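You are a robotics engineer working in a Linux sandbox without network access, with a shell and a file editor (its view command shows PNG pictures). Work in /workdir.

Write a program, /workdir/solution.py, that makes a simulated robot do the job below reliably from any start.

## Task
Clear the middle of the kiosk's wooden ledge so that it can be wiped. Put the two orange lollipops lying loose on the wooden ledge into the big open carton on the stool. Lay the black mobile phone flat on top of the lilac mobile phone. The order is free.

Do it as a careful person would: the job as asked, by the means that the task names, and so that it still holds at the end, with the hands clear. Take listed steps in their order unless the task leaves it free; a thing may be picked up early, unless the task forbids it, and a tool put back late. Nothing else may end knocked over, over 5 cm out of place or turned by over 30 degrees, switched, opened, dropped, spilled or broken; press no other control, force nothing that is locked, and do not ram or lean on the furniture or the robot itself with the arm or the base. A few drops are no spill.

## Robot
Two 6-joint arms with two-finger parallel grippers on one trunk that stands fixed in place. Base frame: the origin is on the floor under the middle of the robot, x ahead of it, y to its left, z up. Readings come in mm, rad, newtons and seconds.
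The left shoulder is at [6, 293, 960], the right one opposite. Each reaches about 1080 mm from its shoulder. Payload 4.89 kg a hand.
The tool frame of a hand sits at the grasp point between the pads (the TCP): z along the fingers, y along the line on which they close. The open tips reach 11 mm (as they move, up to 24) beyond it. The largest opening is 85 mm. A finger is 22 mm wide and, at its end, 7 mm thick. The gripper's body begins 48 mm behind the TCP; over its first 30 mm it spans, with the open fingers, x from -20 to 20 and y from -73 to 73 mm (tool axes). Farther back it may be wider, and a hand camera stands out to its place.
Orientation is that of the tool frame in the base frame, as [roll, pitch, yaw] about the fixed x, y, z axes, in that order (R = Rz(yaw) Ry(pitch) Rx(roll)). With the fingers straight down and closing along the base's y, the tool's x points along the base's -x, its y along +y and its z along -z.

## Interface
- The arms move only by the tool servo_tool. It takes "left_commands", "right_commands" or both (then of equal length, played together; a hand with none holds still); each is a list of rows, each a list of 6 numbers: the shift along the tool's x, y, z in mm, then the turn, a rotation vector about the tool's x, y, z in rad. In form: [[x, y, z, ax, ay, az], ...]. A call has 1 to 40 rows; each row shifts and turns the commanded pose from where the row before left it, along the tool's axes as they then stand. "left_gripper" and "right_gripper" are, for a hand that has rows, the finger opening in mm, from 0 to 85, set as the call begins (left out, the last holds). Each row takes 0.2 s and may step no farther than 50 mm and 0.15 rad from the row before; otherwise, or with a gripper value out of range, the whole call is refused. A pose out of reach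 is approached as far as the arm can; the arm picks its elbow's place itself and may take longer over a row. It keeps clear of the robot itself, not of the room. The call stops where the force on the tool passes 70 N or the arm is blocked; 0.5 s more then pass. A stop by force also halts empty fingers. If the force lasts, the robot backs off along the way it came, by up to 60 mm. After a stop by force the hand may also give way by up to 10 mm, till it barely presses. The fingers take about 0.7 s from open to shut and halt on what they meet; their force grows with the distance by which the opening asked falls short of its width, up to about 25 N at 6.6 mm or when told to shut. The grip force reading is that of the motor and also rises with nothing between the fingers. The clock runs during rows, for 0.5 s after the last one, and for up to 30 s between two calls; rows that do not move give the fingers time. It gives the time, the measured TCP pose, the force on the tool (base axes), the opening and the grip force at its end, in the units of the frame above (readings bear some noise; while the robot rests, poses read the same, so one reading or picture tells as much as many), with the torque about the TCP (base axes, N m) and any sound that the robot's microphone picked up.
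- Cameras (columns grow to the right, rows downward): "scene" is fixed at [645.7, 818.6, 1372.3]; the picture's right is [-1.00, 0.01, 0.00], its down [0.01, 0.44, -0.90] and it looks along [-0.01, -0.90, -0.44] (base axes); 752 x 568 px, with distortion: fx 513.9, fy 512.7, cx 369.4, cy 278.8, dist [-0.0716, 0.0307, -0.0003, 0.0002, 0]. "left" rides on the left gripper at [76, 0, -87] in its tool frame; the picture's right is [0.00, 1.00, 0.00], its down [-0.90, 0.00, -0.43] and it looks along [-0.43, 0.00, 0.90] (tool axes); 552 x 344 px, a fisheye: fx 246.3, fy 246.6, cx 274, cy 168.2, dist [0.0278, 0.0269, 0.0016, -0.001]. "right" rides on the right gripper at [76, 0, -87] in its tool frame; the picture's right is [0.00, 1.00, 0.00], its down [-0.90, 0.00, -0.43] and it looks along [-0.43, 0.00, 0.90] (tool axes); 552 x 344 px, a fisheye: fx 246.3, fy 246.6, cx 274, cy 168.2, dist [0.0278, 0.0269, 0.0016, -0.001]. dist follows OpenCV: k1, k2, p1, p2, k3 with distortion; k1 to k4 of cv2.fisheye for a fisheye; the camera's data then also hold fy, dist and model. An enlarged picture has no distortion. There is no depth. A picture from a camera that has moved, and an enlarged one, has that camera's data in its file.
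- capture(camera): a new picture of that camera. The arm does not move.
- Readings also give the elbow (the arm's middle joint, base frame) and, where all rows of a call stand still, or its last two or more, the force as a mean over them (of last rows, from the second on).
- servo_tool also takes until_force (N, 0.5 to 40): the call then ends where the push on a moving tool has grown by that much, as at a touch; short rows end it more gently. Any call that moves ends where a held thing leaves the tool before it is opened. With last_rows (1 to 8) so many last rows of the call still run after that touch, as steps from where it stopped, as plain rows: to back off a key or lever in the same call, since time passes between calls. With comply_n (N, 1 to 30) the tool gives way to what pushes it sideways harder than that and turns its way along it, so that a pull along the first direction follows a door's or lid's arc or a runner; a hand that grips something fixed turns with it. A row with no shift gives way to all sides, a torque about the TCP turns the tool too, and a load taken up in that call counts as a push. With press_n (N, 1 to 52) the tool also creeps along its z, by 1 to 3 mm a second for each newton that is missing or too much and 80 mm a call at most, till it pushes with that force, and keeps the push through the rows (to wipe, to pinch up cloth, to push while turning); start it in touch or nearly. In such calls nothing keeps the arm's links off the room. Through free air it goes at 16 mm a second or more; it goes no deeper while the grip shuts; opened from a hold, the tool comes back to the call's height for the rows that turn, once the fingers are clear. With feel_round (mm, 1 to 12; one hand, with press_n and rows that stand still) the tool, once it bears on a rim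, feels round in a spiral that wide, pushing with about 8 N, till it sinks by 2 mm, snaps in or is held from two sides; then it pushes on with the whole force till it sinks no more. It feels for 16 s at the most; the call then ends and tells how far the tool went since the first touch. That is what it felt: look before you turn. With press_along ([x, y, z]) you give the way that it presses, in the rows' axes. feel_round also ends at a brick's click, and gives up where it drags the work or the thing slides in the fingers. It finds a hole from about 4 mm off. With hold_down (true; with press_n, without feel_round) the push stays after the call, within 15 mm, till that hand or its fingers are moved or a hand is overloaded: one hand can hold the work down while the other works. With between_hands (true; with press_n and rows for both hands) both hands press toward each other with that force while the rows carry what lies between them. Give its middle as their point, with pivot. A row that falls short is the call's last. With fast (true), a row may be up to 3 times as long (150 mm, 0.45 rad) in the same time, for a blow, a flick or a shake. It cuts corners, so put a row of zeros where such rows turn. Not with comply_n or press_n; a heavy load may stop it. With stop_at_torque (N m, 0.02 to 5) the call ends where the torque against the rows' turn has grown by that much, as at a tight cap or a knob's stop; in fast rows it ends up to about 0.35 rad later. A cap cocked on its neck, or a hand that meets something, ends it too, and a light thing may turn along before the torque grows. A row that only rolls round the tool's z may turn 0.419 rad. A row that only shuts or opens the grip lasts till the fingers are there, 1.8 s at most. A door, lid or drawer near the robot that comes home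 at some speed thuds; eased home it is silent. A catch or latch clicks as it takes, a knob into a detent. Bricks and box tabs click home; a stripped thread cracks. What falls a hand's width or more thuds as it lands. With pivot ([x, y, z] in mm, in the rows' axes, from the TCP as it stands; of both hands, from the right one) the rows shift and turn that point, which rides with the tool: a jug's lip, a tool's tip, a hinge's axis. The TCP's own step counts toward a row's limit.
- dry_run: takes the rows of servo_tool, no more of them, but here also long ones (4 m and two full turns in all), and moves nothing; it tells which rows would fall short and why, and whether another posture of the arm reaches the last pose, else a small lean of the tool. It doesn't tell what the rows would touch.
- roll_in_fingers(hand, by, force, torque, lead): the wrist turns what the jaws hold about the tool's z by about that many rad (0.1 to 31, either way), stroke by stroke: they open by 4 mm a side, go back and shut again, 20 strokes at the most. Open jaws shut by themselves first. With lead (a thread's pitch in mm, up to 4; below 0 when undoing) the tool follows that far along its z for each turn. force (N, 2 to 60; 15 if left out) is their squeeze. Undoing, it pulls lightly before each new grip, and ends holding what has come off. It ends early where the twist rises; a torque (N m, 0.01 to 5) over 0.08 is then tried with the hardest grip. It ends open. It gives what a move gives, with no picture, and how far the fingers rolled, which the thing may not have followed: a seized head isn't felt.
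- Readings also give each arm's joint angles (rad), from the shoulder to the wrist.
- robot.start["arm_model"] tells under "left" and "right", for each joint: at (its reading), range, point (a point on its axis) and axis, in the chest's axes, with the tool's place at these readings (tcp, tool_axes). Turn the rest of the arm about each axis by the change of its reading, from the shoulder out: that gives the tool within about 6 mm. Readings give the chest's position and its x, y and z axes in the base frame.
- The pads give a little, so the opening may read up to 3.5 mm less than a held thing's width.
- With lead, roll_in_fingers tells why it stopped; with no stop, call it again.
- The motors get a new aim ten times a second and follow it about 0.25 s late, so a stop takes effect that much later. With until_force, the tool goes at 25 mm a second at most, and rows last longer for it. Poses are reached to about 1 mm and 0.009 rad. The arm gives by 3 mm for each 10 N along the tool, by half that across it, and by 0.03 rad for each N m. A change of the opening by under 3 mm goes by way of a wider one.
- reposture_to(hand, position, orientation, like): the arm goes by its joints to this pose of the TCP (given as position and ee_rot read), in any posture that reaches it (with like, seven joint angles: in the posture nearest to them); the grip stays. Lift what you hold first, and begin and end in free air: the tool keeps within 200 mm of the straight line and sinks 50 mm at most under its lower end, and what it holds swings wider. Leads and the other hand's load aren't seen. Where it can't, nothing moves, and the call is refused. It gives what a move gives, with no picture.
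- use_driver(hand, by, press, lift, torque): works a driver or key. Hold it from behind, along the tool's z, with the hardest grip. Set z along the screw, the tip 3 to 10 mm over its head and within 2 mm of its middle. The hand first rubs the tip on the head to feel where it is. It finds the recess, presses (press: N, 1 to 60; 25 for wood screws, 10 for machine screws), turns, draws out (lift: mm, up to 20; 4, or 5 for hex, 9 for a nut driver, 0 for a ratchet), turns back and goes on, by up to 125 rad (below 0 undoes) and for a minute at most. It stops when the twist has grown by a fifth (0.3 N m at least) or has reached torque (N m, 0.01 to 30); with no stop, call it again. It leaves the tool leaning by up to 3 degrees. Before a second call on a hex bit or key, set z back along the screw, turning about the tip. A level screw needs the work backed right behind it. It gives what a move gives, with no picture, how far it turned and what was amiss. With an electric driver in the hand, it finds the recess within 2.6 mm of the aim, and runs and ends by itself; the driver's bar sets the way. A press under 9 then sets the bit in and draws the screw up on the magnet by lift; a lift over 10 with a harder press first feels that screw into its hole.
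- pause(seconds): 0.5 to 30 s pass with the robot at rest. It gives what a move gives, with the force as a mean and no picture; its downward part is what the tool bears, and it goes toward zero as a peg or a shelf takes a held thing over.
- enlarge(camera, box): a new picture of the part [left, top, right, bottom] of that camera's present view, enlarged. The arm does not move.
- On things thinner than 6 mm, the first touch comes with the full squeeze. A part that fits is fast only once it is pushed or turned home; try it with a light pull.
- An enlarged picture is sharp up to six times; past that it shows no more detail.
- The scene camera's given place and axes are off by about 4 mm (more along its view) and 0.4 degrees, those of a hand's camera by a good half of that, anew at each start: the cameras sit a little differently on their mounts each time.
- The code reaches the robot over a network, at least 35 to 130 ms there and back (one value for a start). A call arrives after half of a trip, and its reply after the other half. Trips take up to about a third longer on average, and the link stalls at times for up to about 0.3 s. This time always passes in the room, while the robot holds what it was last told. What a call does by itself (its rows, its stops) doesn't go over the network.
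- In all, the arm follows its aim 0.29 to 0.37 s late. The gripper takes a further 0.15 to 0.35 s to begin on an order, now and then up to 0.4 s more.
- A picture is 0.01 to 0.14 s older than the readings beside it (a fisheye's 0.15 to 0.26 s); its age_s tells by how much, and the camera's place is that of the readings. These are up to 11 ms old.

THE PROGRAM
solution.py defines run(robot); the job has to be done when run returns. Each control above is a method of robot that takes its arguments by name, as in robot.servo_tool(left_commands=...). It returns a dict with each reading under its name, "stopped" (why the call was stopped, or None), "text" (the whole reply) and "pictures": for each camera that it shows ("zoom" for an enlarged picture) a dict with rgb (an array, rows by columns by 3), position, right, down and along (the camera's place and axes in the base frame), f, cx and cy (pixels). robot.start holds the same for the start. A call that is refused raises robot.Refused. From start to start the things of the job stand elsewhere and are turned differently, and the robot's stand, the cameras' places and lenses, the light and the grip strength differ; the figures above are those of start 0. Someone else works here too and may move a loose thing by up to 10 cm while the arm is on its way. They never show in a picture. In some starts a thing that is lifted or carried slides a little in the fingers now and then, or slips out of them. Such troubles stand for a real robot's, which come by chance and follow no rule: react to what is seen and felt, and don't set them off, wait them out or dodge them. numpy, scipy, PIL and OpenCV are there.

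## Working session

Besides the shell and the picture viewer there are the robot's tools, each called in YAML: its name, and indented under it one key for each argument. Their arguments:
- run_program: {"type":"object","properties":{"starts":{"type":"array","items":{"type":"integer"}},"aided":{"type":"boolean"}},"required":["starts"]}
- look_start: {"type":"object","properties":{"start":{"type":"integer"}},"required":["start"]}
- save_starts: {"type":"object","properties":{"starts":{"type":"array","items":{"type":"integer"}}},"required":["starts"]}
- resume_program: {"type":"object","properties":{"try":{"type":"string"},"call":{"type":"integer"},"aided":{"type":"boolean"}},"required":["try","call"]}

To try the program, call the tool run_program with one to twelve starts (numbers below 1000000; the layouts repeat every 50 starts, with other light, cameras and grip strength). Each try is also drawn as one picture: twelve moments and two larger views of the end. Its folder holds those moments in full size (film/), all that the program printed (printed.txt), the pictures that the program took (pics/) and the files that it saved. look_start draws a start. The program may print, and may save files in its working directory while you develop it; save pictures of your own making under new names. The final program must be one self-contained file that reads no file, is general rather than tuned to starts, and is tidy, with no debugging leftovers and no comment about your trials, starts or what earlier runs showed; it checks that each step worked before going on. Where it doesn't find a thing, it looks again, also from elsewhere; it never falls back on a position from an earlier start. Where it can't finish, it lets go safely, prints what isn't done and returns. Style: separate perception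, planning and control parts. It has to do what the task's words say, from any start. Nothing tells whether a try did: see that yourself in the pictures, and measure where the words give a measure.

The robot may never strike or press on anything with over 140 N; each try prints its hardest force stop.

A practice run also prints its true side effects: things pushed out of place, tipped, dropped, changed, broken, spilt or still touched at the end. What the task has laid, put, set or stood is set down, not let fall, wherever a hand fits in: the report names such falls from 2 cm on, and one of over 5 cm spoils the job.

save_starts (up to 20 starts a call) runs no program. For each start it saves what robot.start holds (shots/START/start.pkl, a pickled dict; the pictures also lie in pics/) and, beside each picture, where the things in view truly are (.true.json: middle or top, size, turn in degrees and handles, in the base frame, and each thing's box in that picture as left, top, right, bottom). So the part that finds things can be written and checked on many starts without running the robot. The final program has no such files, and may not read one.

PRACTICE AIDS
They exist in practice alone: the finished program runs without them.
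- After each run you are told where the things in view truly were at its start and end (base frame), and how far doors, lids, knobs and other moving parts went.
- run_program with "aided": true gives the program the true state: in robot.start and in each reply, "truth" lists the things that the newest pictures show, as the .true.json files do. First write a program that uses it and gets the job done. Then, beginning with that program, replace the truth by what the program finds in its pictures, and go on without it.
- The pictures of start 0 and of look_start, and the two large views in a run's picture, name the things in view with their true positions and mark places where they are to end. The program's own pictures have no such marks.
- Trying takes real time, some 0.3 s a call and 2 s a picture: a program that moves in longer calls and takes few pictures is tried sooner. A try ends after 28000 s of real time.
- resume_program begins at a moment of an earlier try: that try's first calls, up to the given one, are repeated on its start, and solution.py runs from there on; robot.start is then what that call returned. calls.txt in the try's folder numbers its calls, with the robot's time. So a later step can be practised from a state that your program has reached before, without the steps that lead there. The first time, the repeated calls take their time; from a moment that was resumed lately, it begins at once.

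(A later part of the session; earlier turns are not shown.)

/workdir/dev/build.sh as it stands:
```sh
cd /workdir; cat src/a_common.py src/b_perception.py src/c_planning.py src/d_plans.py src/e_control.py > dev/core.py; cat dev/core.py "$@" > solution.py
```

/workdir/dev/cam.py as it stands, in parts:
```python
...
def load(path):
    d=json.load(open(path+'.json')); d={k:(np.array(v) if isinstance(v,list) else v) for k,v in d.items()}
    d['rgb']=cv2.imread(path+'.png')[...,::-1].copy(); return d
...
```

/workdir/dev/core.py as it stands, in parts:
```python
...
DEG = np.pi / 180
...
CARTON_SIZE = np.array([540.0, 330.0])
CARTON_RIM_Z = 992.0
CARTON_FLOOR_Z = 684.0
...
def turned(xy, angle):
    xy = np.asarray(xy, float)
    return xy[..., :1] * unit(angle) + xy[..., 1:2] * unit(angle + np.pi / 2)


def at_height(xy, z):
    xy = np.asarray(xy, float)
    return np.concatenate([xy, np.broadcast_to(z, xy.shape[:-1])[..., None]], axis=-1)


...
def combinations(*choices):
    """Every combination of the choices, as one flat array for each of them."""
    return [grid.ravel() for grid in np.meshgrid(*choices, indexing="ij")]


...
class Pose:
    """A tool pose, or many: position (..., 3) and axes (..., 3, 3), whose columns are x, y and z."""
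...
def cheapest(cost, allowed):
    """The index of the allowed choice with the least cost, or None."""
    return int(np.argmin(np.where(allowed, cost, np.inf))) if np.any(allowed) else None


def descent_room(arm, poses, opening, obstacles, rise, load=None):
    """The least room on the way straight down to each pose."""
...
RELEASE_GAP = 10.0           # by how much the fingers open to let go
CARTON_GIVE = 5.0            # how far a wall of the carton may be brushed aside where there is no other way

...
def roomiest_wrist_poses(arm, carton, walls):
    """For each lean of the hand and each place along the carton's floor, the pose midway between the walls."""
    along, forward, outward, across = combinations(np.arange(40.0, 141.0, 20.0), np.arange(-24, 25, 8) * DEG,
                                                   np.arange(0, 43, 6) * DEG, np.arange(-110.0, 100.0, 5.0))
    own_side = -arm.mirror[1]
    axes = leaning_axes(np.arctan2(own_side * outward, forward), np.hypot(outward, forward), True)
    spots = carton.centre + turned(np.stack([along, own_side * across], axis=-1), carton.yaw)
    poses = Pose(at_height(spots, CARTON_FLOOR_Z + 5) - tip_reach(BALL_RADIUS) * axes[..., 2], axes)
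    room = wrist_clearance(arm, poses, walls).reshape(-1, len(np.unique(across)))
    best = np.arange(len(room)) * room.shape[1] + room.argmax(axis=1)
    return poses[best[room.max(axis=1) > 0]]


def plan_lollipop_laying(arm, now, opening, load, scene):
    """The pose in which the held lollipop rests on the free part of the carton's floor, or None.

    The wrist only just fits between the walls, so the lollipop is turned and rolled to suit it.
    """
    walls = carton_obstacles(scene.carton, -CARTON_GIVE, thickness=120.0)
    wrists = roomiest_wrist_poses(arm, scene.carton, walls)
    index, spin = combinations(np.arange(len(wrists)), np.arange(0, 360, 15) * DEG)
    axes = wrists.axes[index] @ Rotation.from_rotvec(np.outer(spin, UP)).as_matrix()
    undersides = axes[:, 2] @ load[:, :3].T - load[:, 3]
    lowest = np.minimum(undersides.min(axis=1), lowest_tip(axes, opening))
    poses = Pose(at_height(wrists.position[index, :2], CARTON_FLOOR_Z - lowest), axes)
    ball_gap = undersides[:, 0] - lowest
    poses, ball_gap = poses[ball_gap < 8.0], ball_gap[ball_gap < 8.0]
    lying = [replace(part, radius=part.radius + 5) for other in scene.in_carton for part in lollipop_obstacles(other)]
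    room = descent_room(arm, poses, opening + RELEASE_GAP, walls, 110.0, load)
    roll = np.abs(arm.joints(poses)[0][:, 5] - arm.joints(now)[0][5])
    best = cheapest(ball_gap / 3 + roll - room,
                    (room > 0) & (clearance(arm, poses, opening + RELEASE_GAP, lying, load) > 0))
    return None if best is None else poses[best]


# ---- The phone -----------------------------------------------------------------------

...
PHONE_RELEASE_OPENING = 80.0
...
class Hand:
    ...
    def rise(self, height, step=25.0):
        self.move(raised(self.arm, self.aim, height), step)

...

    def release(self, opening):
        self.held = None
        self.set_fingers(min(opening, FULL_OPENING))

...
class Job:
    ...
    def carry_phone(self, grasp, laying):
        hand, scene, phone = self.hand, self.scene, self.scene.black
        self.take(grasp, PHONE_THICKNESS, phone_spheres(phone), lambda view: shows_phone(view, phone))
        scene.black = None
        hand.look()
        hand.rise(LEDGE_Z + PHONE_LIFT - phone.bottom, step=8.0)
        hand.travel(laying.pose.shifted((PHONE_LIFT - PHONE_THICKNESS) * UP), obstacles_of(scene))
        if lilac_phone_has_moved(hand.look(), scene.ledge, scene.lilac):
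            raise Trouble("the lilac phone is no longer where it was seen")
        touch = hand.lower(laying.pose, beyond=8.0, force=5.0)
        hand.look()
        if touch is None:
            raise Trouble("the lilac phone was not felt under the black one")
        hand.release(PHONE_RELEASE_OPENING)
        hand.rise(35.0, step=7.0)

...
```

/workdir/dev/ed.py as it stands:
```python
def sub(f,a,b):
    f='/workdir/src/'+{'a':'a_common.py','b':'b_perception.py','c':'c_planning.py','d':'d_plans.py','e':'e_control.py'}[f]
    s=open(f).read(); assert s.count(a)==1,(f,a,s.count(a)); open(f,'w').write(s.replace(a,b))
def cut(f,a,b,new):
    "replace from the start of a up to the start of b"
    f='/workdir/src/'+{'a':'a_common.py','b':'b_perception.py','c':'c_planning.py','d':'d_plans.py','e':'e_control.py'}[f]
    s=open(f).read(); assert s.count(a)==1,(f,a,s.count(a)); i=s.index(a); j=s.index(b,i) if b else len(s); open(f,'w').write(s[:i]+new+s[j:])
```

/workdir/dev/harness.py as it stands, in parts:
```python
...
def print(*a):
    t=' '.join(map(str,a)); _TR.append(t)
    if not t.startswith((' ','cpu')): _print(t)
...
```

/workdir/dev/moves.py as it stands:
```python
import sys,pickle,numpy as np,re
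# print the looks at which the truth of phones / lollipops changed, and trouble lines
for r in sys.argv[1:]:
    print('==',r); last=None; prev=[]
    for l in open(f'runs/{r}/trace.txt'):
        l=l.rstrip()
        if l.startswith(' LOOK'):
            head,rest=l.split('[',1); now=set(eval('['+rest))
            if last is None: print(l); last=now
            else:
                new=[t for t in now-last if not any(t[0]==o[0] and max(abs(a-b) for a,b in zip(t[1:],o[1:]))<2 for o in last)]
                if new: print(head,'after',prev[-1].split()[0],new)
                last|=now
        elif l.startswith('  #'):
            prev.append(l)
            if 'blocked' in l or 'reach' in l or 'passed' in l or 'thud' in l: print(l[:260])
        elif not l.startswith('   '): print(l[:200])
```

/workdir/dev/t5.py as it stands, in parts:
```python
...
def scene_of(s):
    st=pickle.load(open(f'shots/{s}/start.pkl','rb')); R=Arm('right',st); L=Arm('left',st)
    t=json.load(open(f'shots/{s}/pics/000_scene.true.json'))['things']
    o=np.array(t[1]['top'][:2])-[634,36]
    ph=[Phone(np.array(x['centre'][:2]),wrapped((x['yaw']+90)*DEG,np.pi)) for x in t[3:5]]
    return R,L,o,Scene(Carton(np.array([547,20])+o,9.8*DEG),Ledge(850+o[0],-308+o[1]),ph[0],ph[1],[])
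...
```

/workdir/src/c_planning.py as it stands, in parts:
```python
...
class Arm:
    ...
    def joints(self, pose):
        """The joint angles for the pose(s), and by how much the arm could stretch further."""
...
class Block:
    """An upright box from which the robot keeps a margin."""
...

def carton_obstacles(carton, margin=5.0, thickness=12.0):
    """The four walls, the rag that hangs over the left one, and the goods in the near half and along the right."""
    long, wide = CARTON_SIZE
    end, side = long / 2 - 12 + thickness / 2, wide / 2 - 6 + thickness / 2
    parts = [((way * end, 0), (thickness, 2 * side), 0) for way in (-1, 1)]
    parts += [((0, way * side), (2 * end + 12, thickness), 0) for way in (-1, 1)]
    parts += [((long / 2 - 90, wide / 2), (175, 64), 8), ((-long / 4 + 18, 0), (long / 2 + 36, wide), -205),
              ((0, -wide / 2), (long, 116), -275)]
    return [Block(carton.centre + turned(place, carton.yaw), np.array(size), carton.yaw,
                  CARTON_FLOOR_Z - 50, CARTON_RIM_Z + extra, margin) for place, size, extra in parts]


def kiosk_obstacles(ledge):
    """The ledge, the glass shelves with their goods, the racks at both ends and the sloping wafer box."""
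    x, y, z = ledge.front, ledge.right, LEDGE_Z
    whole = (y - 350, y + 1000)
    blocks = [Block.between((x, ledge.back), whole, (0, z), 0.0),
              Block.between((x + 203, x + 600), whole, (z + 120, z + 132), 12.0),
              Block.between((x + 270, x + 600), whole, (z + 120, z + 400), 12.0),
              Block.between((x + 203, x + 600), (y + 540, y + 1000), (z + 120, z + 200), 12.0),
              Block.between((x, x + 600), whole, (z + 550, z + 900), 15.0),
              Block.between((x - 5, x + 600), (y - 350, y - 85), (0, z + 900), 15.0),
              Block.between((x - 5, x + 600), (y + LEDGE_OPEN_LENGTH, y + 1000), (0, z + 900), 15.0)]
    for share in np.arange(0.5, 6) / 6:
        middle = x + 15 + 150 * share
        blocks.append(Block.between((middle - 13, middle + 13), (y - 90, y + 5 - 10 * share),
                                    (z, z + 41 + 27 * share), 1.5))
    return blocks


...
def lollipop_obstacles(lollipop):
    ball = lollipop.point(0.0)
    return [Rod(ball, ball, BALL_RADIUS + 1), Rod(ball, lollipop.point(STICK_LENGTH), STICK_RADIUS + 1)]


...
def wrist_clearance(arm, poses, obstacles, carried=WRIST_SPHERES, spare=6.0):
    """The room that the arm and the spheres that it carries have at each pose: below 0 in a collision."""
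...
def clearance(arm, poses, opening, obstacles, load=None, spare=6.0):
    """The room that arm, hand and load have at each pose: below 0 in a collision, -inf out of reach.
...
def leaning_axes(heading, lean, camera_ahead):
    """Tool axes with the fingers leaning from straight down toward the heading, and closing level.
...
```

```bash
cd /workdir && cat > dev/tr.sh <<'EOF'
# usage: tr.sh run firstLOOK lastLOOK [lol|mob]   (drops the other kind from the truth)
k=${4:-none}; [ $k = lol ] && d=mob || d=lol; [ $k = none ] && d=xxx
awk -v a=" LOOK $2 " -v b=" LOOK $3 " 'index($0,a)==1{p=1} p{print} index($0,b)==1{getline; print; exit}' /workdir/runs/$1/trace.txt | sed -e "s/('$d[^)]*)\(, \)\?//g; s/ \[\]$//; s/(left hand): \|(right hand): //; s/the force on the tool changed.*muc[h a]*/TOUCH/; s/<persist//; s/views_from<//; s/'//g" | ( [ $k = lol ] && grep -v "find_lilac\|find_black" || cat ) | cut -c1-190
EOF
sh dev/tr.sh 014_start9 5 12 lol; echo; sh dev/tr.sh 014_start11 5 7 lol; python dev/moves.py 014_start10
```

```text
 LOOK 5 come_down<take<take_lollipop [(lol, 984, 191, 939, -15, 8), (lol, 965, 148, 939, -30, 8), ]
    shows_lollipop True
  #22 t37.1 left rows1 {} [946.2, 208, 961.9] w 46.4 gf 0.2 F [0.4, 0.3, -0.4] 
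  #23 t38.5 left rows1 {left_gripper: 0.0} [946.3, 207.2, 962.1] w 29.7 gf 26.3 F [0.7, 0.1, 1.1] 
  #25 t43.8 left rows16 {} [695.5, 78.1, 1068.6] w 29.7 gf 25.8 F [-0.2, 0, 0.0] 
 LOOK 6 lay_lollipop<lollipop_step [(lol, 722, 108, 1044, 40, 39), (lol, 965, 148, 939, -30, 8), (lol, 813, -30, 694, -168, 8)]
    carton_has_moved False
  #28 t58.7 left rows33 {until_force: 20.0} [695, 79.6, 743.5] w 29.7 gf 25.4 F [-0.3, 0.4, 0.8] 
  #29 t61.9 left rows16 {until_force: 4.0} [695.3, 78.7, 717.8] w 29.7 gf 25.7 F [0.5, 0.5, 1.9] row 13 TOUCH
  #31 t64.4 left rows1 {left_gripper: 39.7} [695.3, 78.7, 717.8] w 40.0 gf 0.0 F [0.2, -0.6, 0.1] 
  #32 t66.0 left rows4 {} [695.3, 78.4, 747.6] w 40.0 gf 0.1 F [0.2, 0, 0.2] 
  #33 t68.8 left rows10 {} [695.7, 78.9, 1065.5] w 40.0 gf 0.0 F [-0.2, -0.8, 0.8] 
  #34 t71.8 left rows11 {} [694.6, 93.7, 1132.0] w 40.0 gf 0.1 F [0.2, -0.1, 1.1] 
  #35 t73.4 left rows1 {left_gripper: 85.0} [694.5, 93.7, 1132.0] w 84.9 gf 0.1 F [0.1, 1.3, 0.0] 
 LOOK 7 survey_carton<lollipop_step [(lol, 696, 99, 694, 80, 8), (lol, 965, 148, 939, -30, 8), ]
    refit_carton (597,71,9.8)
    find_lollipops [(691,65,79.5,684)]
  #38 t77.6 left rows10 {} [921, 112.5, 1069.5] w 84.9 gf 0.2 F [0.3, 0.1, -0.5] 
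 LOOK 8 survey_ledge<lollipop_step [(lol, 696, 99, 694, 80, 8), (lol, 965, 148, 939, -30, 8), ]
    find_lollipops [(936,166,329.4,930)]
  #41 t85.0 left rows22 {} [931.8, 166.5, 1003.2] w 84.9 gf 0.2 F [-0.5, -0.4, -0.3] 
  #42 t86.5 left rows1 {left_gripper: 46.0} [931.8, 166.5, 1003.1] w 46.1 gf 0.1 F [-0.5, -0.3, -0.4] 
 LOOK 9 come_down<take<take_lollipop [(lol, 696, 99, 694, 80, 8), (lol, 965, 148, 939, -30, 8), ]
    shows_lollipop True
  #45 t88.9 left rows2 {} [933.9, 166.3, 990.8] w 46.1 gf 0.1 F [-0.2, 0.4, 0.4] 
  #46 t93.2 left rows17 {until_force: 4.0} [934, 165.5, 953.8] w 46.1 gf 0.1 F [1.1, 0.3, 1.7] row 17 TOUCH
 LOOK 10 come_down<take<take_lollipop [(lol, 696, 99, 694, 80, 8), (lol, 965, 148, 939, -30, 8), ]
    shows_lollipop True
  #49 t95.4 left rows1 {} [935, 165.8, 955.8] w 46.1 gf 0.0 F [-0.1, -0.6, 0.2] 
  #50 t96.8 left rows1 {left_gripper: 0.0} [934.7, 165.9, 955.9] w 28.3 gf 25.5 F [-0.3, -0.1, -0.2] 
  #52 t101.8 left rows14 {} [741.1, 57.7, 1062.4] w 28.3 gf 25.9 F [-0.2, -0.5, 0.5] 
 LOOK 11 lay_lollipop<lollipop_step [(lol, 696, 99, 694, 80, 8), (lol, 773, 73, 1045, 19, 20), (lol, 813, -30, 694, -168, 8)]
    carton_has_moved False
  #55 t116.7 left rows33 {until_force: 20.0} [739.5, 58.6, 739.0] w 28.3 gf 26.2 F [-0.9, 0.3, -0.8] 
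  #56 t120.1 left rows17 {until_force: 4.0} [739.3, 58.9, 713.7] w 28.3 gf 25.7 F [-0.3, -0.5, 1.2] row 14 TOUCH
  #58 t122.6 left rows1 {left_gripper: 38.3} [738.8, 58.8, 713.7] w 37.7 gf 0.1 F [-0.9, 0.2, 3.1] 
  #59 t124.2 left rows4 {} [739.2, 57.9, 743.3] w 37.7 gf 0.2 F [0.7, 0.5, -0.5] 
  #60 t126.9 left rows10 {} [739.4, 56.1, 1062.5] w 37.7 gf 0.1 F [-0.2, -0.3, -0.2] 
  #61 t133.3 left rows28 {} [694.2, 92.3, 1131.6] w 37.7 gf 0.0 F [-0.3, 0.8, 0.2] 
  #62 t134.9 left rows1 {left_gripper: 85.0} [694.2, 92.1, 1131.0] w 85.3 gf 0.1 F [0, -0.2, -0.4] 
 LOOK 12 survey_carton<lollipop_step [(lol, 696, 99, 694, 80, 8), (lol, 770, 76, 694, 16, 8), ]
    refit_carton (598,71,9.9)

 LOOK 5 come_down<take<take_lollipop [(lol, 884, 191, 939, -15, 8), (lol, 865, 148, 939, -30, 8), ]
    shows_lollipop True
  #22 t40.3 left rows1 {} [862.9, 148, 954.8] w 20.2 gf 0.1 F [-0.4, -1.2, -0.3] 
  #23 t41.9 left rows1 {left_gripper: 0.0} [862.7, 148.2, 954.7] w 3.9 gf 37.3 F [0.4, -0.3, -0.2] 
  #25 t46.7 left rows13 {} [641.5, 30.8, 1057.3] w 3.9 gf 37.4 F [-0.2, 0.1, 0.2] 
 LOOK 6 lay_lollipop<lollipop_step [(lol, 884, 191, 939, -15, 8), (lol, 645, 33, 1042, -32, 17), (lol, 713, -30, 694, -168, 8)]
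    carton_has_moved False
  #28 t61.7 left rows33 {until_force: 20.0} [642.2, 30.5, 733.9] w 3.9 gf 37.3 F [1.2, 1, -0.2] 
  #29 t64.6 left rows16 {until_force: 4.0} [642.3, 30.5, 710.4] w 3.9 gf 37.3 F [0.9, -0.7, 1.0] row 12 TOUCH
  #31 t67.2 left rows1 {left_gripper: 13.9} [642.4, 30.4, 711.1] w 14.0 gf 0.1 F [1.1, -0.3, 3.4] 
  #32 t68.8 left rows4 {} [642.2, 31, 740.3] w 14.0 gf 0.0 F [0, 0.5, 0.0] 
  #33 t71.6 left rows10 {} [641.5, 32.2, 1058.2] w 14.0 gf 0.1 F [-0.6, 0.5, 0.1] 
  #34 t76.6 left rows21 {} [595.1, 93.8, 1130.9] w 14.0 gf 0.0 F [0.2, 0, 1.1] 
  #35 t78.4 left rows1 {left_gripper: 85.0} [595.1, 93.8, 1130.9] w 85.2 gf 0.0 F [0.2, -0.3, 0.7] 
 LOOK 7 survey_carton<lollipop_step [(lol, 884, 191, 939, -15, 8), (lol, 647, 35, 694, -33, 8), ]
    refit_carton (497,70,9.8)
== 014_start10
 LOOK 0 views_from<locate_furniture<persist [('lol', 934, 141, 939, -15, 8), ('lol', 915, 98, 939, -30, 8), ('mob', 911, -91, 934, 12, 0), ('mob', 945, -245, 934, -90, 0)]
 LOOK 6 lay_lollipop<lollipop_step<persist  after #25 [('lol', 649, 7, 1044, 134, 12), ('lol', 763, -80, 694, -168, 8)]
 LOOK 7 views_from<survey_carton<lollipop_step  after #36 [('lol', 653, 7, 694, 135, 8)]
 LOOK 11 lay_lollipop<lollipop_step<persist  after #53 [('lol', 696, 49, 1054, 35, 17)]
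 LOOK 12 views_from<survey_carton<lollipop_step  after #63 [('lol', 695, 57, 694, 39, 8)]
 LOOK 17 views_from<survey_ledge<phone_step  after #82 [('mob', 923, -71, 934, -5, 0)]
Setback: the held thing slipped out of the fingers
 LOOK 25 carry_phone<phone_step<persist  after #117 [('mob', 945, -243, 959, -94, 0)]
 LOOK 26 carry_phone<phone_step<persist  after #120 [('mob', 945, -244, 944, -94, 0)]
Done: the middle of the ledge is clear.
cpu 11.141284598
```

```bash
cd /workdir && sh dev/tr.sh 014_start11 10 12 lol; sh dev/tr.sh 014_start10 19 21 mob; cat > dev/probe.py <<'EOF'

def run(robot):
    import pickle
    st=pickle.load(open('/workdir/shots/9/start.pkl','rb')) if False else None
    r=robot.start; ims=[]
    def rep(tag,r):
        robot.pause(seconds=0.5); c=robot.capture(camera='left'); ims.append(c['pictures']['left']['rgb'])
        print(tag,r['left_position'],r['left_grip_width'],r['left_contact_force'],[(t['centre'],t['yaw'],t['tilt']) for t in c['truth'] if t['name']=='lollipop' and t['centre'][0]<800])
    R=Rotation.from_euler('xyz',r['left_ee_rot']).as_matrix(); d=lambda z:[*(R.T@[0,0,z]),0,0,0]
    rep('start',r)
    for k in range(3): rep('down',robot.servo_tool(left_commands=[d(-2.8)]*3))
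    rep('open',robot.servo_tool(left_commands=[d(0)],left_gripper=39.7))
    for k in range(2): rep('up',robot.servo_tool(left_commands=[d(7.5)]*2))
    ims+=[ims[0]*0]*(8-len(ims))
    cv2.imwrite('probe.jpg',cv2.resize(np.vstack([np.hstack(ims[:4]),np.hstack(ims[4:8])])[...,::-1],None,fx=.7,fy=.7))
EOF
sh dev/build.sh dev/probe.py
```

```text
 LOOK 10 come_down<take<take_lollipop [(lol, 884, 191, 939, -15, 8), (lol, 647, 35, 694, -33, 8), ]
    shows_lollipop True
  #49 t97.6 left rows1 {} [850.4, 199.9, 953.6] w 46.5 gf 0.0 F [0.4, -0.2, -0.6] 
  #50 t99.9 left rows1 {left_gripper: 0.0} [850.4, 199.9, 953.8] w 28.5 gf 41.7 F [1, 1.1, 0.2] 
  #52 t106.0 left rows19 {} [606.2, 125.6, 1057.0] w 28.5 gf 42.0 F [0.7, 0, -0.2] 
 LOOK 11 lay_lollipop<lollipop_step [(lol, 622, 160, 1064, 61, 29), (lol, 647, 35, 694, -33, 8), ]
    carton_has_moved False
  #55 t120.9 left rows33 {until_force: 20.0} [605.3, 126.1, 733.8] w 28.3 gf 41.9 F [-0.2, -0.2, 0.0] 
  #56 t123.9 left rows16 {until_force: 4.0} [605.5, 125.7, 710.7] w 28.3 gf 41.5 F [-1.1, 0.5, 1.4] row 12 TOUCH
  #58 t126.4 left rows1 {left_gripper: 38.3} [605.5, 125.7, 710.7] w 38.6 gf 0.1 F [-0.3, 0.1, -0.1] 
  #59 t128.1 left rows4 {} [605.3, 124.8, 740.9] w 38.6 gf 0.0 F [-0.6, -0.5, -0.4] 
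  #60 t130.9 left rows10 {} [607.9, 125.9, 1057.6] w 38.6 gf 0.0 F [0.2, 0.9, -0.6] 
  #61 t134.7 left rows15 {} [594.7, 92.8, 1132.2] w 38.6 gf 0.1 F [0.6, 0.4, 0.7] 
  #62 t136.5 left rows1 {left_gripper: 85.0} [594.8, 92.9, 1132.2] w 84.7 gf 0.1 F [0.2, 0, -0.4] 
 LOOK 12 survey_carton<lollipop_step [(lol, 619, 176, 694, 70, 8), (lol, 647, 35, 694, -33, 8), ]
    refit_carton (497,70,9.7)
 LOOK 19 come_down<take<carry_phone [(mob, 923, -71, 934, -5, 0), (mob, 945, -245, 934, -90, 0)]
    shows_phone True
  #92 t201.6 right rows1 {} [922.3, -72.9, 948.2] w 85.5 gf 0.1 F [1, 0, 0.1] 
  #93 t203.7 right rows1 {right_gripper: 0.0} [922.2, -72.8, 948.3] w 75.1 gf 33.7 F [0.8, 0.4, 0.0] 
 LOOK 20 carry_phone<phone_step [(mob, 922, -71, 935, -5, 0), (mob, 945, -245, 934, -90, 0)]
  #97 t208.1 right rows4 {} [921.8, -73.7, 973.2] w 0.0 gf 24.1 F [-0.5, -0.2, -0.1] row 4 the held thing left the tool; the comma
Setback: the held thing slipped out of the fingers
  #99 t210.8 right rows4 {} [913.1, -78.5, 1003.4] w 0.0 gf 24.5 F [0.1, -0.8, -1.0] 
  #100 t214.8 right rows16 {} [872.1, -152.4, 1068.5] w 0.0 gf 24.3 F [-0.3, -0.2, -0.1] 
  #101 t216.8 right rows1 {right_gripper: 85.0} [872.1, -152.3, 1068.5] w 85.3 gf 0.1 F [-0.2, -0.2, 0.0] 
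 LOOK 21 survey_ledge<phone_step [(mob, 922, -71, 934, -5, 0), (mob, 945, -245, 934, -90, 0)]
    find_lollipops
```

resume_program:
  try: "014_start9"
  call: 28
  aided: true

```text
start 9: the program ran to its end; ended at 75 s after 20 calls; force stops 0; side effects: none; picture: runs/015_start9/film.png
truly, at the start (base frame, mm): lollipop middle [984.0, 191.0, 939.0], turned -15.0 degrees; big carton top [684.0, 86.0, 684.0], turned -80.0 degrees; lollipop middle [965.0, 148.0, 939.0], turned -30.0 degrees; mobile phone middle [1022.0, 30.0, 934.0], turned 88.0 degrees; mobile phone middle [989.0, -127.0, 934.0], turned -139.0 degrees
truly, at the end (base frame, mm): lollipop middle [722.0, 108.0, 694.0], turned 41.0 degrees; big carton top [684.0, 86.0, 684.0], turned -80.0 degrees; lollipop middle [965.0, 148.0, 939.0], turned -30.0 degrees; mobile phone middle [1022.0, 30.0, 934.0], turned 88.0 degrees; mobile phone middle [989.0, -127.0, 934.0], turned -139.0 degrees; big carton middle [592.0, 94.0, 836.0], turned -80.0 degrees; lollipop middle [813.0, -30.0, 694.0], turned -168.0 degrees; crumpled paper middle [527.0, -3.0, 730.0], its own corners [[420.0, 34.0, 688.0], [494.0, -99.0, 688.0], [621.0, -45.0, 685.0], [585.0, 86.0, 685.0]], 73% lying open; plastic stool middle [606.0, 37.0, 340.0], turned -80.0 degrees; beige rag middle [752.0, 279.0, 923.0], its own corners [[676.0, 315.0, 807.0], [665.0, 233.0, 904.0], [824.0, 249.0, 879.0], [839.0, 300.0, 844.0]], 24% lying open; chocolate tablet middle [966.0, 92.0, 618.0], turned 0.0 degrees; chocolate tablet middle [966.0, 112.0, 618.0], turned 0.0 degrees; biscuit packet middle [966.0, 38.0, 618.0], turned 0.0 degrees; chocolate tablet middle [966.0, 131.0, 618.0], turned 0.0 degrees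; biscuit packet middle [966.0, 19.0, 618.0], turned 0.0 degrees; chocolate tablet middle [966.0, 150.0, 618.0], turned 0.0 degrees
truly, parts that move: brass door key turns from -35 (shut) to 100 (open) degrees: -0 at the start, -0 to -0 on the way, -0 at the end; steel door key turns from -35 (shut) to 100 (open) degrees: 0 at the start, 0 to 0 on the way, 0 at the end
start [695.1, 79.5, 743.3] 29.5 [-0.6, -0.3, 0.2] [([721.0, 109.0, 719.0], 41.0, 39)]
down [695.1, 79.4, 734.7] 29.5 [0.2, 0.9, 0.3] [([721.0, 109.0, 710.0], 41.0, 39)]
down [695.3, 79.0, 726.1] 29.5 [0.0, -0.8, 0.4] [([721.0, 109.0, 701.0], 41.0, 39)]
down [694.9, 78.9, 717.8] 29.5 [-0.6, -0.3, 1.3] [([721.0, 109.0, 694.0], 41.0, 40)]
open [695.0, 79.0, 717.7] 40.2 [-0.7, -0.4, 0.0] [([722.0, 108.0, 694.0], 41.0, 46)]
up [695.3, 78.1, 732.9] 40.2 [1.3, 0.1, 0.0] [([722.0, 108.0, 694.0], 41.0, 46)]
up [695.3, 78.2, 748.0] 40.2 [0.8, -0.5, -0.4] [([722.0, 108.0, 694.0], 41.0, 46)]
```

```bash
cd /workdir && cat > dev/probe.py <<'EOF'

def run(robot):
    r=robot.start; ims=[]
    def rep(tag,r):
        c=robot.capture(camera='left'); ims.append(c['pictures']['left']['rgb'])
        print(tag,r['left_position'],r['left_grip_width'],r['left_contact_force'],[(t['centre'],t['yaw'],t['tilt']) for t in c['truth'] if t['name']=='lollipop' and t['centre'][0]<800])
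    R=Rotation.from_euler('xyz',r['left_ee_rot']).as_matrix(); d=lambda z:[*(R.T@[0,0,z]),0,0,0]
    rep('start',r)
    for k in range(3): rep('up',robot.servo_tool(left_commands=[d(7.5)]*2))
    for k in range(4): rep('up',robot.servo_tool(left_commands=[d(5)]*6))
    cv2.imwrite('probe.jpg',cv2.resize(np.vstack([np.hstack(ims[:4]),np.hstack(ims[4:8])])[...,::-1],None,fx=.7,fy=.7))
EOF
sh dev/build.sh dev/probe.py
```

```text
(no output)
```

resume_program:
  try: "014_start9"
  call: 31
  aided: true

```text
start 9: the program ran to its end; ended at 77 s after 15 calls; force stops 0; side effects: lollipop was let fall 4 cm into its place; picture: runs/016_start9/film.png
truly, at the start (base frame, mm): lollipop middle [984.0, 191.0, 939.0], turned -15.0 degrees; big carton top [684.0, 86.0, 684.0], turned -80.0 degrees; lollipop middle [965.0, 148.0, 939.0], turned -30.0 degrees; mobile phone middle [1022.0, 30.0, 934.0], turned 88.0 degrees; mobile phone middle [989.0, -127.0, 934.0], turned -139.0 degrees
truly, at the end (base frame, mm): lollipop middle [696.0, 99.0, 694.0], turned 80.0 degrees; big carton top [684.0, 86.0, 684.0], turned -80.0 degrees; lollipop middle [965.0, 148.0, 939.0], turned -30.0 degrees; mobile phone middle [1022.0, 30.0, 934.0], turned 88.0 degrees; mobile phone middle [989.0, -127.0, 934.0], turned -139.0 degrees; big carton middle [592.0, 94.0, 836.0], turned -80.0 degrees; beige rag middle [752.0, 279.0, 923.0], its own corners [[676.0, 315.0, 807.0], [665.0, 233.0, 904.0], [824.0, 249.0, 879.0], [839.0, 300.0, 844.0]], 24% lying open; crumpled paper middle [527.0, -3.0, 730.0], its own corners [[420.0, 34.0, 688.0], [494.0, -99.0, 688.0], [621.0, -45.0, 685.0], [585.0, 86.0, 685.0]], 73% lying open; lollipop middle [813.0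, -30.0, 694.0], turned -168.0 degrees; key fob middle [967.0, 291.0, 936.0], turned -125.0 degrees; plastic stool middle [606.0, 37.0, 340.0], turned -80.0 degrees; chocolate tablet middle [966.0, 92.0, 618.0], turned 0.0 degrees; chocolate tablet middle [966.0, 112.0, 618.0], turned 0.0 degrees; biscuit packet middle [966.0, 38.0, 618.0], turned 0.0 degrees; chocolate tablet middle [966.0, 131.0, 618.0], turned 0.0 degrees; biscuit packet middle [966.0, 19.0, 618.0], turned 0.0 degrees
start [695.3, 78.4, 717.9] 39.7 [-0.6, -0.3, 0.4] [([696.0, 99.0, 694.0], 80.0, 8)]
up [695.3, 78.4, 733.0] 39.7 [0.2, -0.3, 0.3] [([696.0, 99.0, 694.0], 80.0, 8)]
up [695.4, 78.6, 747.6] 39.7 [0.5, -0.6, -0.4] [([696.0, 99.0, 694.0], 80.0, 8)]
up [695.6, 77.4, 762.1] 39.7 [-0.6, -1.0, 0.4] [([696.0, 99.0, 694.0], 80.0, 8)]
up [695.4, 78.6, 792.1] 39.7 [0.0, -0.1, 0.0] [([696.0, 99.0, 694.0], 80.0, 8)]
up [695.4, 77.8, 823.1] 39.7 [0.4, -0.3, 0.7] [([696.0, 99.0, 694.0], 80.0, 8)]
up [696.3, 78.4, 853.1] 39.7 [0.1, 0.3, 0.4] [([696.0, 99.0, 694.0], 80.0, 8)]
up [695.4, 78.0, 883.4] 39.7 [0.4, 1.1, -0.4] [([696.0, 99.0, 694.0], 80.0, 8)]
```

resume_program:
  try: "014_start9"
  call: 30
  aided: true

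```text
start 9: the program ran to its end; ended at 75 s after 15 calls; force stops 0; side effects: lolly ledge is still touched; picture: runs/017_start9/film.png
truly, at the start (base frame, mm): lollipop middle [984.0, 191.0, 939.0], turned -15.0 degrees; big carton top [684.0, 86.0, 684.0], turned -80.0 degrees; lollipop middle [965.0, 148.0, 939.0], turned -30.0 degrees; mobile phone middle [1022.0, 30.0, 934.0], turned 88.0 degrees; mobile phone middle [989.0, -127.0, 934.0], turned -139.0 degrees
truly, at the end (base frame, mm): lollipop middle [722.0, 109.0, 860.0], turned 41.0 degrees; big carton top [684.0, 86.0, 684.0], turned -80.0 degrees; lollipop middle [965.0, 148.0, 939.0], turned -30.0 degrees; mobile phone middle [1022.0, 30.0, 934.0], turned 88.0 degrees; mobile phone middle [989.0, -127.0, 934.0], turned -139.0 degrees; big carton middle [592.0, 94.0, 836.0], turned -80.0 degrees; beige rag middle [752.0, 279.0, 923.0], its own corners [[676.0, 315.0, 807.0], [665.0, 233.0, 904.0], [824.0, 249.0, 879.0], [839.0, 300.0, 844.0]], 24% lying open; crumpled paper middle [527.0, -3.0, 730.0], its own corners [[420.0, 34.0, 688.0], [494.0, -99.0, 688.0], [621.0, -45.0, 685.0], [585.0, 86.0, 685.0]], 73% lying open; lollipop middle [813.0, -30.0, 694.0], turned -168.0 degrees; key fob middle [967.0, 291.0, 936.0], turned -125.0 degrees; plastic stool middle [606.0, 37.0, 340.0], turned -80.0 degrees; chocolate tablet middle [966.0, 92.0, 618.0], turned 0.0 degrees; chocolate tablet middle [966.0, 112.0, 618.0], turned 0.0 degrees; biscuit packet middle [966.0, 38.0, 618.0], turned 0.0 degrees; chocolate tablet middle [966.0, 131.0, 618.0], turned 0.0 degrees; biscuit packet middle [966.0, 19.0, 618.0], turned 0.0 degrees
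start [695.3, 78.4, 717.9] 29.3 [-0.5, -0.2, 0.9] [([721.0, 109.0, 694.0], 40.0, 40)]
up [695.1, 78.4, 732.2] 29.3 [0.2, -0.3, 0.1] [([721.0, 109.0, 708.0], 40.0, 40)]
up [695.1, 78.7, 747.5] 29.3 [0.5, -0.6, -0.5] [([721.0, 109.0, 724.0], 40.0, 40)]
up [695.1, 78.6, 761.3] 29.4 [-0.6, -1.0, 0.3] [([721.0, 109.0, 738.0], 40.0, 40)]
up [695.2, 77.9, 793.0] 29.4 [-0.1, 0.0, 0.0] [([721.0, 108.0, 770.0], 41.0, 40)]
up [695.1, 78.1, 822.8] 29.4 [-0.3, 0.7, -0.4] [([721.0, 108.0, 799.0], 41.0, 40)]
up [696.0, 78.4, 852.9] 29.4 [0.3, 0.4, -0.4] [([722.0, 109.0, 830.0], 41.0, 40)]
up [695.6, 78.3, 883.4] 29.4 [1.1, -0.5, -0.5] [([722.0, 109.0, 860.0], 41.0, 40)]
```

```bash
cd /workdir && cat > dev/t13.py <<'EOF'
import sys; sys.path.insert(0,'dev')
from t5 import *
for s in (6,0,5):
  R,L,o,sc=scene_of(s); walls=carton_obstacles(sc.carton,0.,120.)
  print(o)
  for fw in (-24,-16,-8,0,8,16):
    out=f'fw{fw:3d} '
    for ow in (-16,-8,0,8,16,24,32):
        along,across=combinations(np.arange(20.,221,10),np.arange(-130.,100,2.5))
        axes=leaning_axes(np.arctan2(ow,fw),np.hypot(ow,fw)*DEG,True)
        spots=sc.carton.centre+turned(np.stack([along,across],-1),sc.carton.yaw)
        p=Pose(at_height(spots,689.)-24*axes[:,2],np.broadcast_to(axes,(len(spots),3,3))); r=wrist_clearance(L,p,walls); i=r.argmax()
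        out+=f'| ow{ow}: {r[i]:3.0f} ({along[i]:3.0f},{across[i]:4.0f})'
    print(out)
EOF
python dev/t13.py
```

```text
[50.  0.]
fw-24 | ow-16: -29 ( 20,-128)| ow-8: -10 ( 20,-130)| ow0:  -3 ( 20,-100)| ow8:  -2 ( 20, -62)| ow16:  -1 ( 20, -25)| ow24:  -4 ( 30,  10)| ow32:  -7 ( 30,  38)
fw-16 | ow-16: -29 ( 20,-130)| ow-8:  -6 ( 20,-130)| ow0:   3 ( 20,-100)| ow8:   4 ( 30, -62)| ow16:   2 ( 30, -25)| ow24:   0 ( 40,   8)| ow32:  -5 ( 50,  38)
fw -8 | ow-16: -33 ( 60,-130)| ow-8:  -9 ( 20,-130)| ow0:   4 ( 20,-108)| ow8:   3 ( 30, -68)| ow16:   2 ( 50, -32)| ow24:  -0 ( 60,   2)| ow32:  -4 ( 60,  32)
fw  0 | ow-16: -39 ( 20,-130)| ow-8: -14 ( 20,-130)| ow0:   3 ( 20,-115)| ow8:   4 ( 20, -75)| ow16:   1 ( 60, -40)| ow24:  -2 ( 70,  -5)| ow32:  -5 ( 80,  25)
fw  8 | ow-16: -42 ( 20,-130)| ow-8: -22 ( 20,-130)| ow0:  -0 ( 20,-120)| ow8:   2 ( 20, -82)| ow16:  -2 ( 20, -48)| ow24:  -5 ( 90, -15)| ow32:  -8 (100,  15)
fw 16 | ow-16: -48 ( 20,-130)| ow-8: -26 ( 20,-128)| ow0:  -3 ( 20,-128)| ow8:  -2 ( 20, -92)| ow16:  -6 ( 20, -60)| ow24:  -9 (100, -28)| ow32: -13 (110,   5)
[0. 0.]
fw-24 | ow-16: -32 ( 20,-130)| ow-8: -14 ( 20,-130)| ow0:  -7 ( 20,-105)| ow8:  -5 ( 20, -65)| ow16:  -4 ( 20, -28)| ow24:  -4 ( 20,  10)| ow32:  -4 ( 30,  42)
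fw-16 | ow-16: -26 ( 20,-130)| ow-8:  -2 ( 20,-130)| ow0:   5 ( 20,-100)| ow8:   3 ( 20, -62)| ow16:   2 ( 30, -25)| ow24:   2 ( 40,  10)| ow32:  -1 ( 50,  42)
fw -8 | ow-16: -30 ( 20,-128)| ow-8:  -4 ( 20,-130)| ow0:   6 ( 40,-105)| ow8:   7 ( 50, -65)| ow16:   6 ( 50, -28)| ow24:   4 ( 60,   8)| ow32:   1 ( 70,  38)
fw  0 | ow-16: -36 ( 20,-128)| ow-8: -10 ( 20,-130)| ow0:   5 ( 50,-112)| ow8:   5 ( 60, -72)| ow16:   4 ( 70, -35)| ow24:   2 ( 90,  -2)| ow32:  -1 ( 90,  30)
fw  8 | ow-16: -40 ( 20,-130)| ow-8: -15 ( 20,-130)| ow0:   4 ( 20,-118)| ow8:   3 ( 70, -82)| ow16:   2 ( 80, -45)| ow24:  -1 ( 90, -10)| ow32:  -3 (100,  20)
fw 16 | ow-16: -45 ( 20,-130)| ow-8: -21 ( 20,-130)| ow0:  -1 ( 20,-125)| ow8:  -0 ( 90, -92)| ow16:  -2 (100, -55)| ow24:  -4 (110, -22)| ow32:  -8 (120,  10)
[-50.   0.]
fw-24 | ow-16: -37 ( 20,-125)| ow-8: -17 ( 20,-130)| ow0:  -7 ( 30,-105)| ow8:  -5 ( 20, -65)| ow16:  -5 ( 20, -28)| ow24:  -5 ( 20,   8)| ow32:  -7 ( 30,  38)
fw-16 | ow-16: -26 ( 20,-128)| ow-8:  -7 ( 20,-130)| ow0:   1 ( 20,-102)| ow8:   2 ( 20, -62)| ow16:   0 ( 30, -28)| ow24:  -2 ( 40,   8)| ow32:  -3 ( 50,  38)
fw -8 | ow-16: -26 ( 20,-130)| ow-8:   1 ( 20,-130)| ow0:   6 ( 40,-105)| ow8:   7 ( 40, -65)| ow16:   5 ( 50, -28)| ow24:   3 ( 60,   5)| ow32:   1 ( 70,  38)
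fw  0 | ow-16: -32 ( 20,-130)| ow-8:  -5 ( 20,-130)| ow0:   8 ( 60,-110)| ow8:   8 ( 60, -70)| ow16:   8 ( 70, -32)| ow24:   5 ( 80,   2)| ow32:   2 ( 90,  35)
fw  8 | ow-16: -38 ( 20,-130)| ow-8: -11 ( 20,-130)| ow0:   4 ( 70,-118)| ow8:   6 ( 80, -80)| ow16:   5 ( 90, -42)| ow24:   3 (100,  -8)| ow32:  -0 (110,  25)
fw 16 | ow-16: -41 ( 20,-130)| ow-8: -17 ( 20,-130)| ow0:  -0 ( 90,-122)| ow8:   3 (100, -90)| ow16:   1 (110, -52)| ow24:  -1 (120, -20)| ow32:  -3 (120,  12)
```

```bash
cd /workdir && python - <<'EOF'
import sys; sys.path.insert(0,'dev')
from ed import *
cut('c','def carton_obstacles','def kiosk_obstacles','''def carton_obstacles(carton, margin=5.0, thickness=12.0):
    """The four walls, the rag that hangs over the left one, and the goods in the near half and along the right."""
    def block(place, size, top, gap):
        return Block(carton.centre + turned(place, carton.yaw), np.array(size), carton.yaw, 0.0, top, gap)

    long, wide = CARTON_SIZE
    end, side = long / 2 - 12 + thickness / 2, wide / 2 - 6 + thickness / 2
    return ([block((way * end, 0), (thickness, 2 * side), CARTON_RIM_Z, margin) for way in (-1, 1)]
            + [block((0, way * side), (2 * end + 12, thickness), CARTON_RIM_Z, margin) for way in (-1, 1)]
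            + [block((long / 2 - 90, wide / 2), (175, 64), CARTON_RIM_Z + 8, margin),
               block((-long / 2, 0), (long + 50, wide), CARTON_FLOOR_Z + 100, max(margin, -5.0)),
               block((0, -wide / 2), (long, 106), CARTON_FLOOR_Z + 30, max(margin, -5.0))])


''')
sub('d','CARTON_GIVE = 5.0 ','CARTON_GIVE = 12.0')
sub('d','''np.arange(40.0, 141.0, 20.0), np.arange(-24, 25, 8) * DEG,
                                                   np.arange(0, 43, 6) * DEG, np.arange(-110.0, 100.0, 5.0))''','''np.arange(45.0, 151.0, 15.0), np.arange(-21, 22, 7) * DEG,
                                                   np.arange(0, 41, 5) * DEG, np.arange(-110.0, 80.0, 3.0))''')
cut('d','    ball_gap = undersides[:, 0] - lowest','# ---- The phone ---','''    fall = np.maximum(undersides[:, 0], undersides.mean(axis=1) - 6.0) - lowest
    poses, fall = poses[fall < 11.0], fall[fall < 11.0]
    lying = [replace(part, radius=part.radius + 5) for other in scene.in_carton for part in lollipop_obstacles(other)]
    room = descent_room(arm, poses, opening + RELEASE_GAP, walls, 60.0, load)
    roll = np.abs(arm.joints(poses)[0][:, 5] - arm.joints(now)[0][5])
    best = cheapest(fall / 2 + roll - room,
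                    (room > 0) & (clearance(arm, poses, opening + RELEASE_GAP, lying, load) > 0))
    return None if best is None else poses[best]


''')
EOF
sh dev/build.sh dev/harness.py; python dev/t6.py | cut -c1-135
```

```text
[-50   0] w4.0 lean0 ball [ 97. -26.] 6.0 end [154. -87.] 0.0 z [ 0.12  0.26 -0.96] room 3.0 roll -0.3 -0.1 t0.5
[-50   0] w29.0 lean0 ball [103. -73.] 1.0 end [186. -50.] 17.0 z [ 0.12  0.17 -0.98] room 4.0 roll -2.7 -1.6 t0.5
[-50  50] w4.0 lean0 ball [112. -30.] 2.0 end [167. -96.] 2.0 z [ 0.24  0.26 -0.94] room 5.0 roll -0.4 -0.3 t0.5
[-50  50] w29.0 lean0 ball [147.  12.] 10.0 end [228. -15.] 12.0 z [ 0.12  0.5  -0.86] room 3.0 roll -2.8 -2.3 t0.5
[0 0] w4.0 lean8 ball [122. -70.] 0.0 end [75.  2.] 4.0 z [ 0.    0.26 -0.97] room 1.0 roll -0.3 2.9 t0.4
[0 0] w29.0 lean4 ball [104.  -5.] 8.0 end [188. -12.] 4.0 z [ 0.    0.42 -0.91] room 1.0 roll -2.7 -2.1 t0.4
[ 0 50] w4.0 lean8 ball [132. -55.] 5.0 end [ 59. -15.] 0.0 z [ 0.    0.26 -0.97] room 7.0 roll -0.4 -2.9 t0.5
[ 0 50] w29.0 lean0 ball [104.   1.] 8.0 end [182. -28.] 0.0 z [ 0.    0.42 -0.91] room 5.0 roll -2.8 -2.4 t0.5
[50  0] w29.0 lean24 ball [ 90. -18.] 0.0 end [129.  57.] 1.0 z [-0.12  0.34 -0.93] room -0.0 roll -2.8 -1.0 t0.4
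[50  0] w29.0 lean12 ball [120. -73.] 7.0 end [186. -22.] 0.0 z [ 0.    0.17 -0.98] room -2.0 roll -0.3 1.3 t0.4
[50 50] w29.0 lean24 ball [ 90. -12.] 0.0 end [52. 64.] 5.0 z [-0.12  0.34 -0.93] room 6.0 roll -2.8 -0.0 t0.5
[50 50] w29.0 lean8 ball [120. -67.] 2.0 end [188. -16.] 1.0 z [ 0.    0.17 -0.98] room 2.0 roll -0.4 1.2 t0.5
```

```bash
cd /workdir && python - <<'EOF'
import sys; sys.path.insert(0,'dev')
from ed import *
sub('e','''    def release(self, opening):
        self.held = None
''','''    def release(self, opening, ease=1.5):
        """Let go of what has been set down, easing off first so that it does not spring away."""
        self.held = None
        self.rise(ease)
''')
sub('e','hand.release(PHONE_RELEASE_OPENING)','hand.release(PHONE_RELEASE_OPENING, ease=0.3)')
EOF
sh dev/build.sh dev/harness.py
```

```text
(no output)
```

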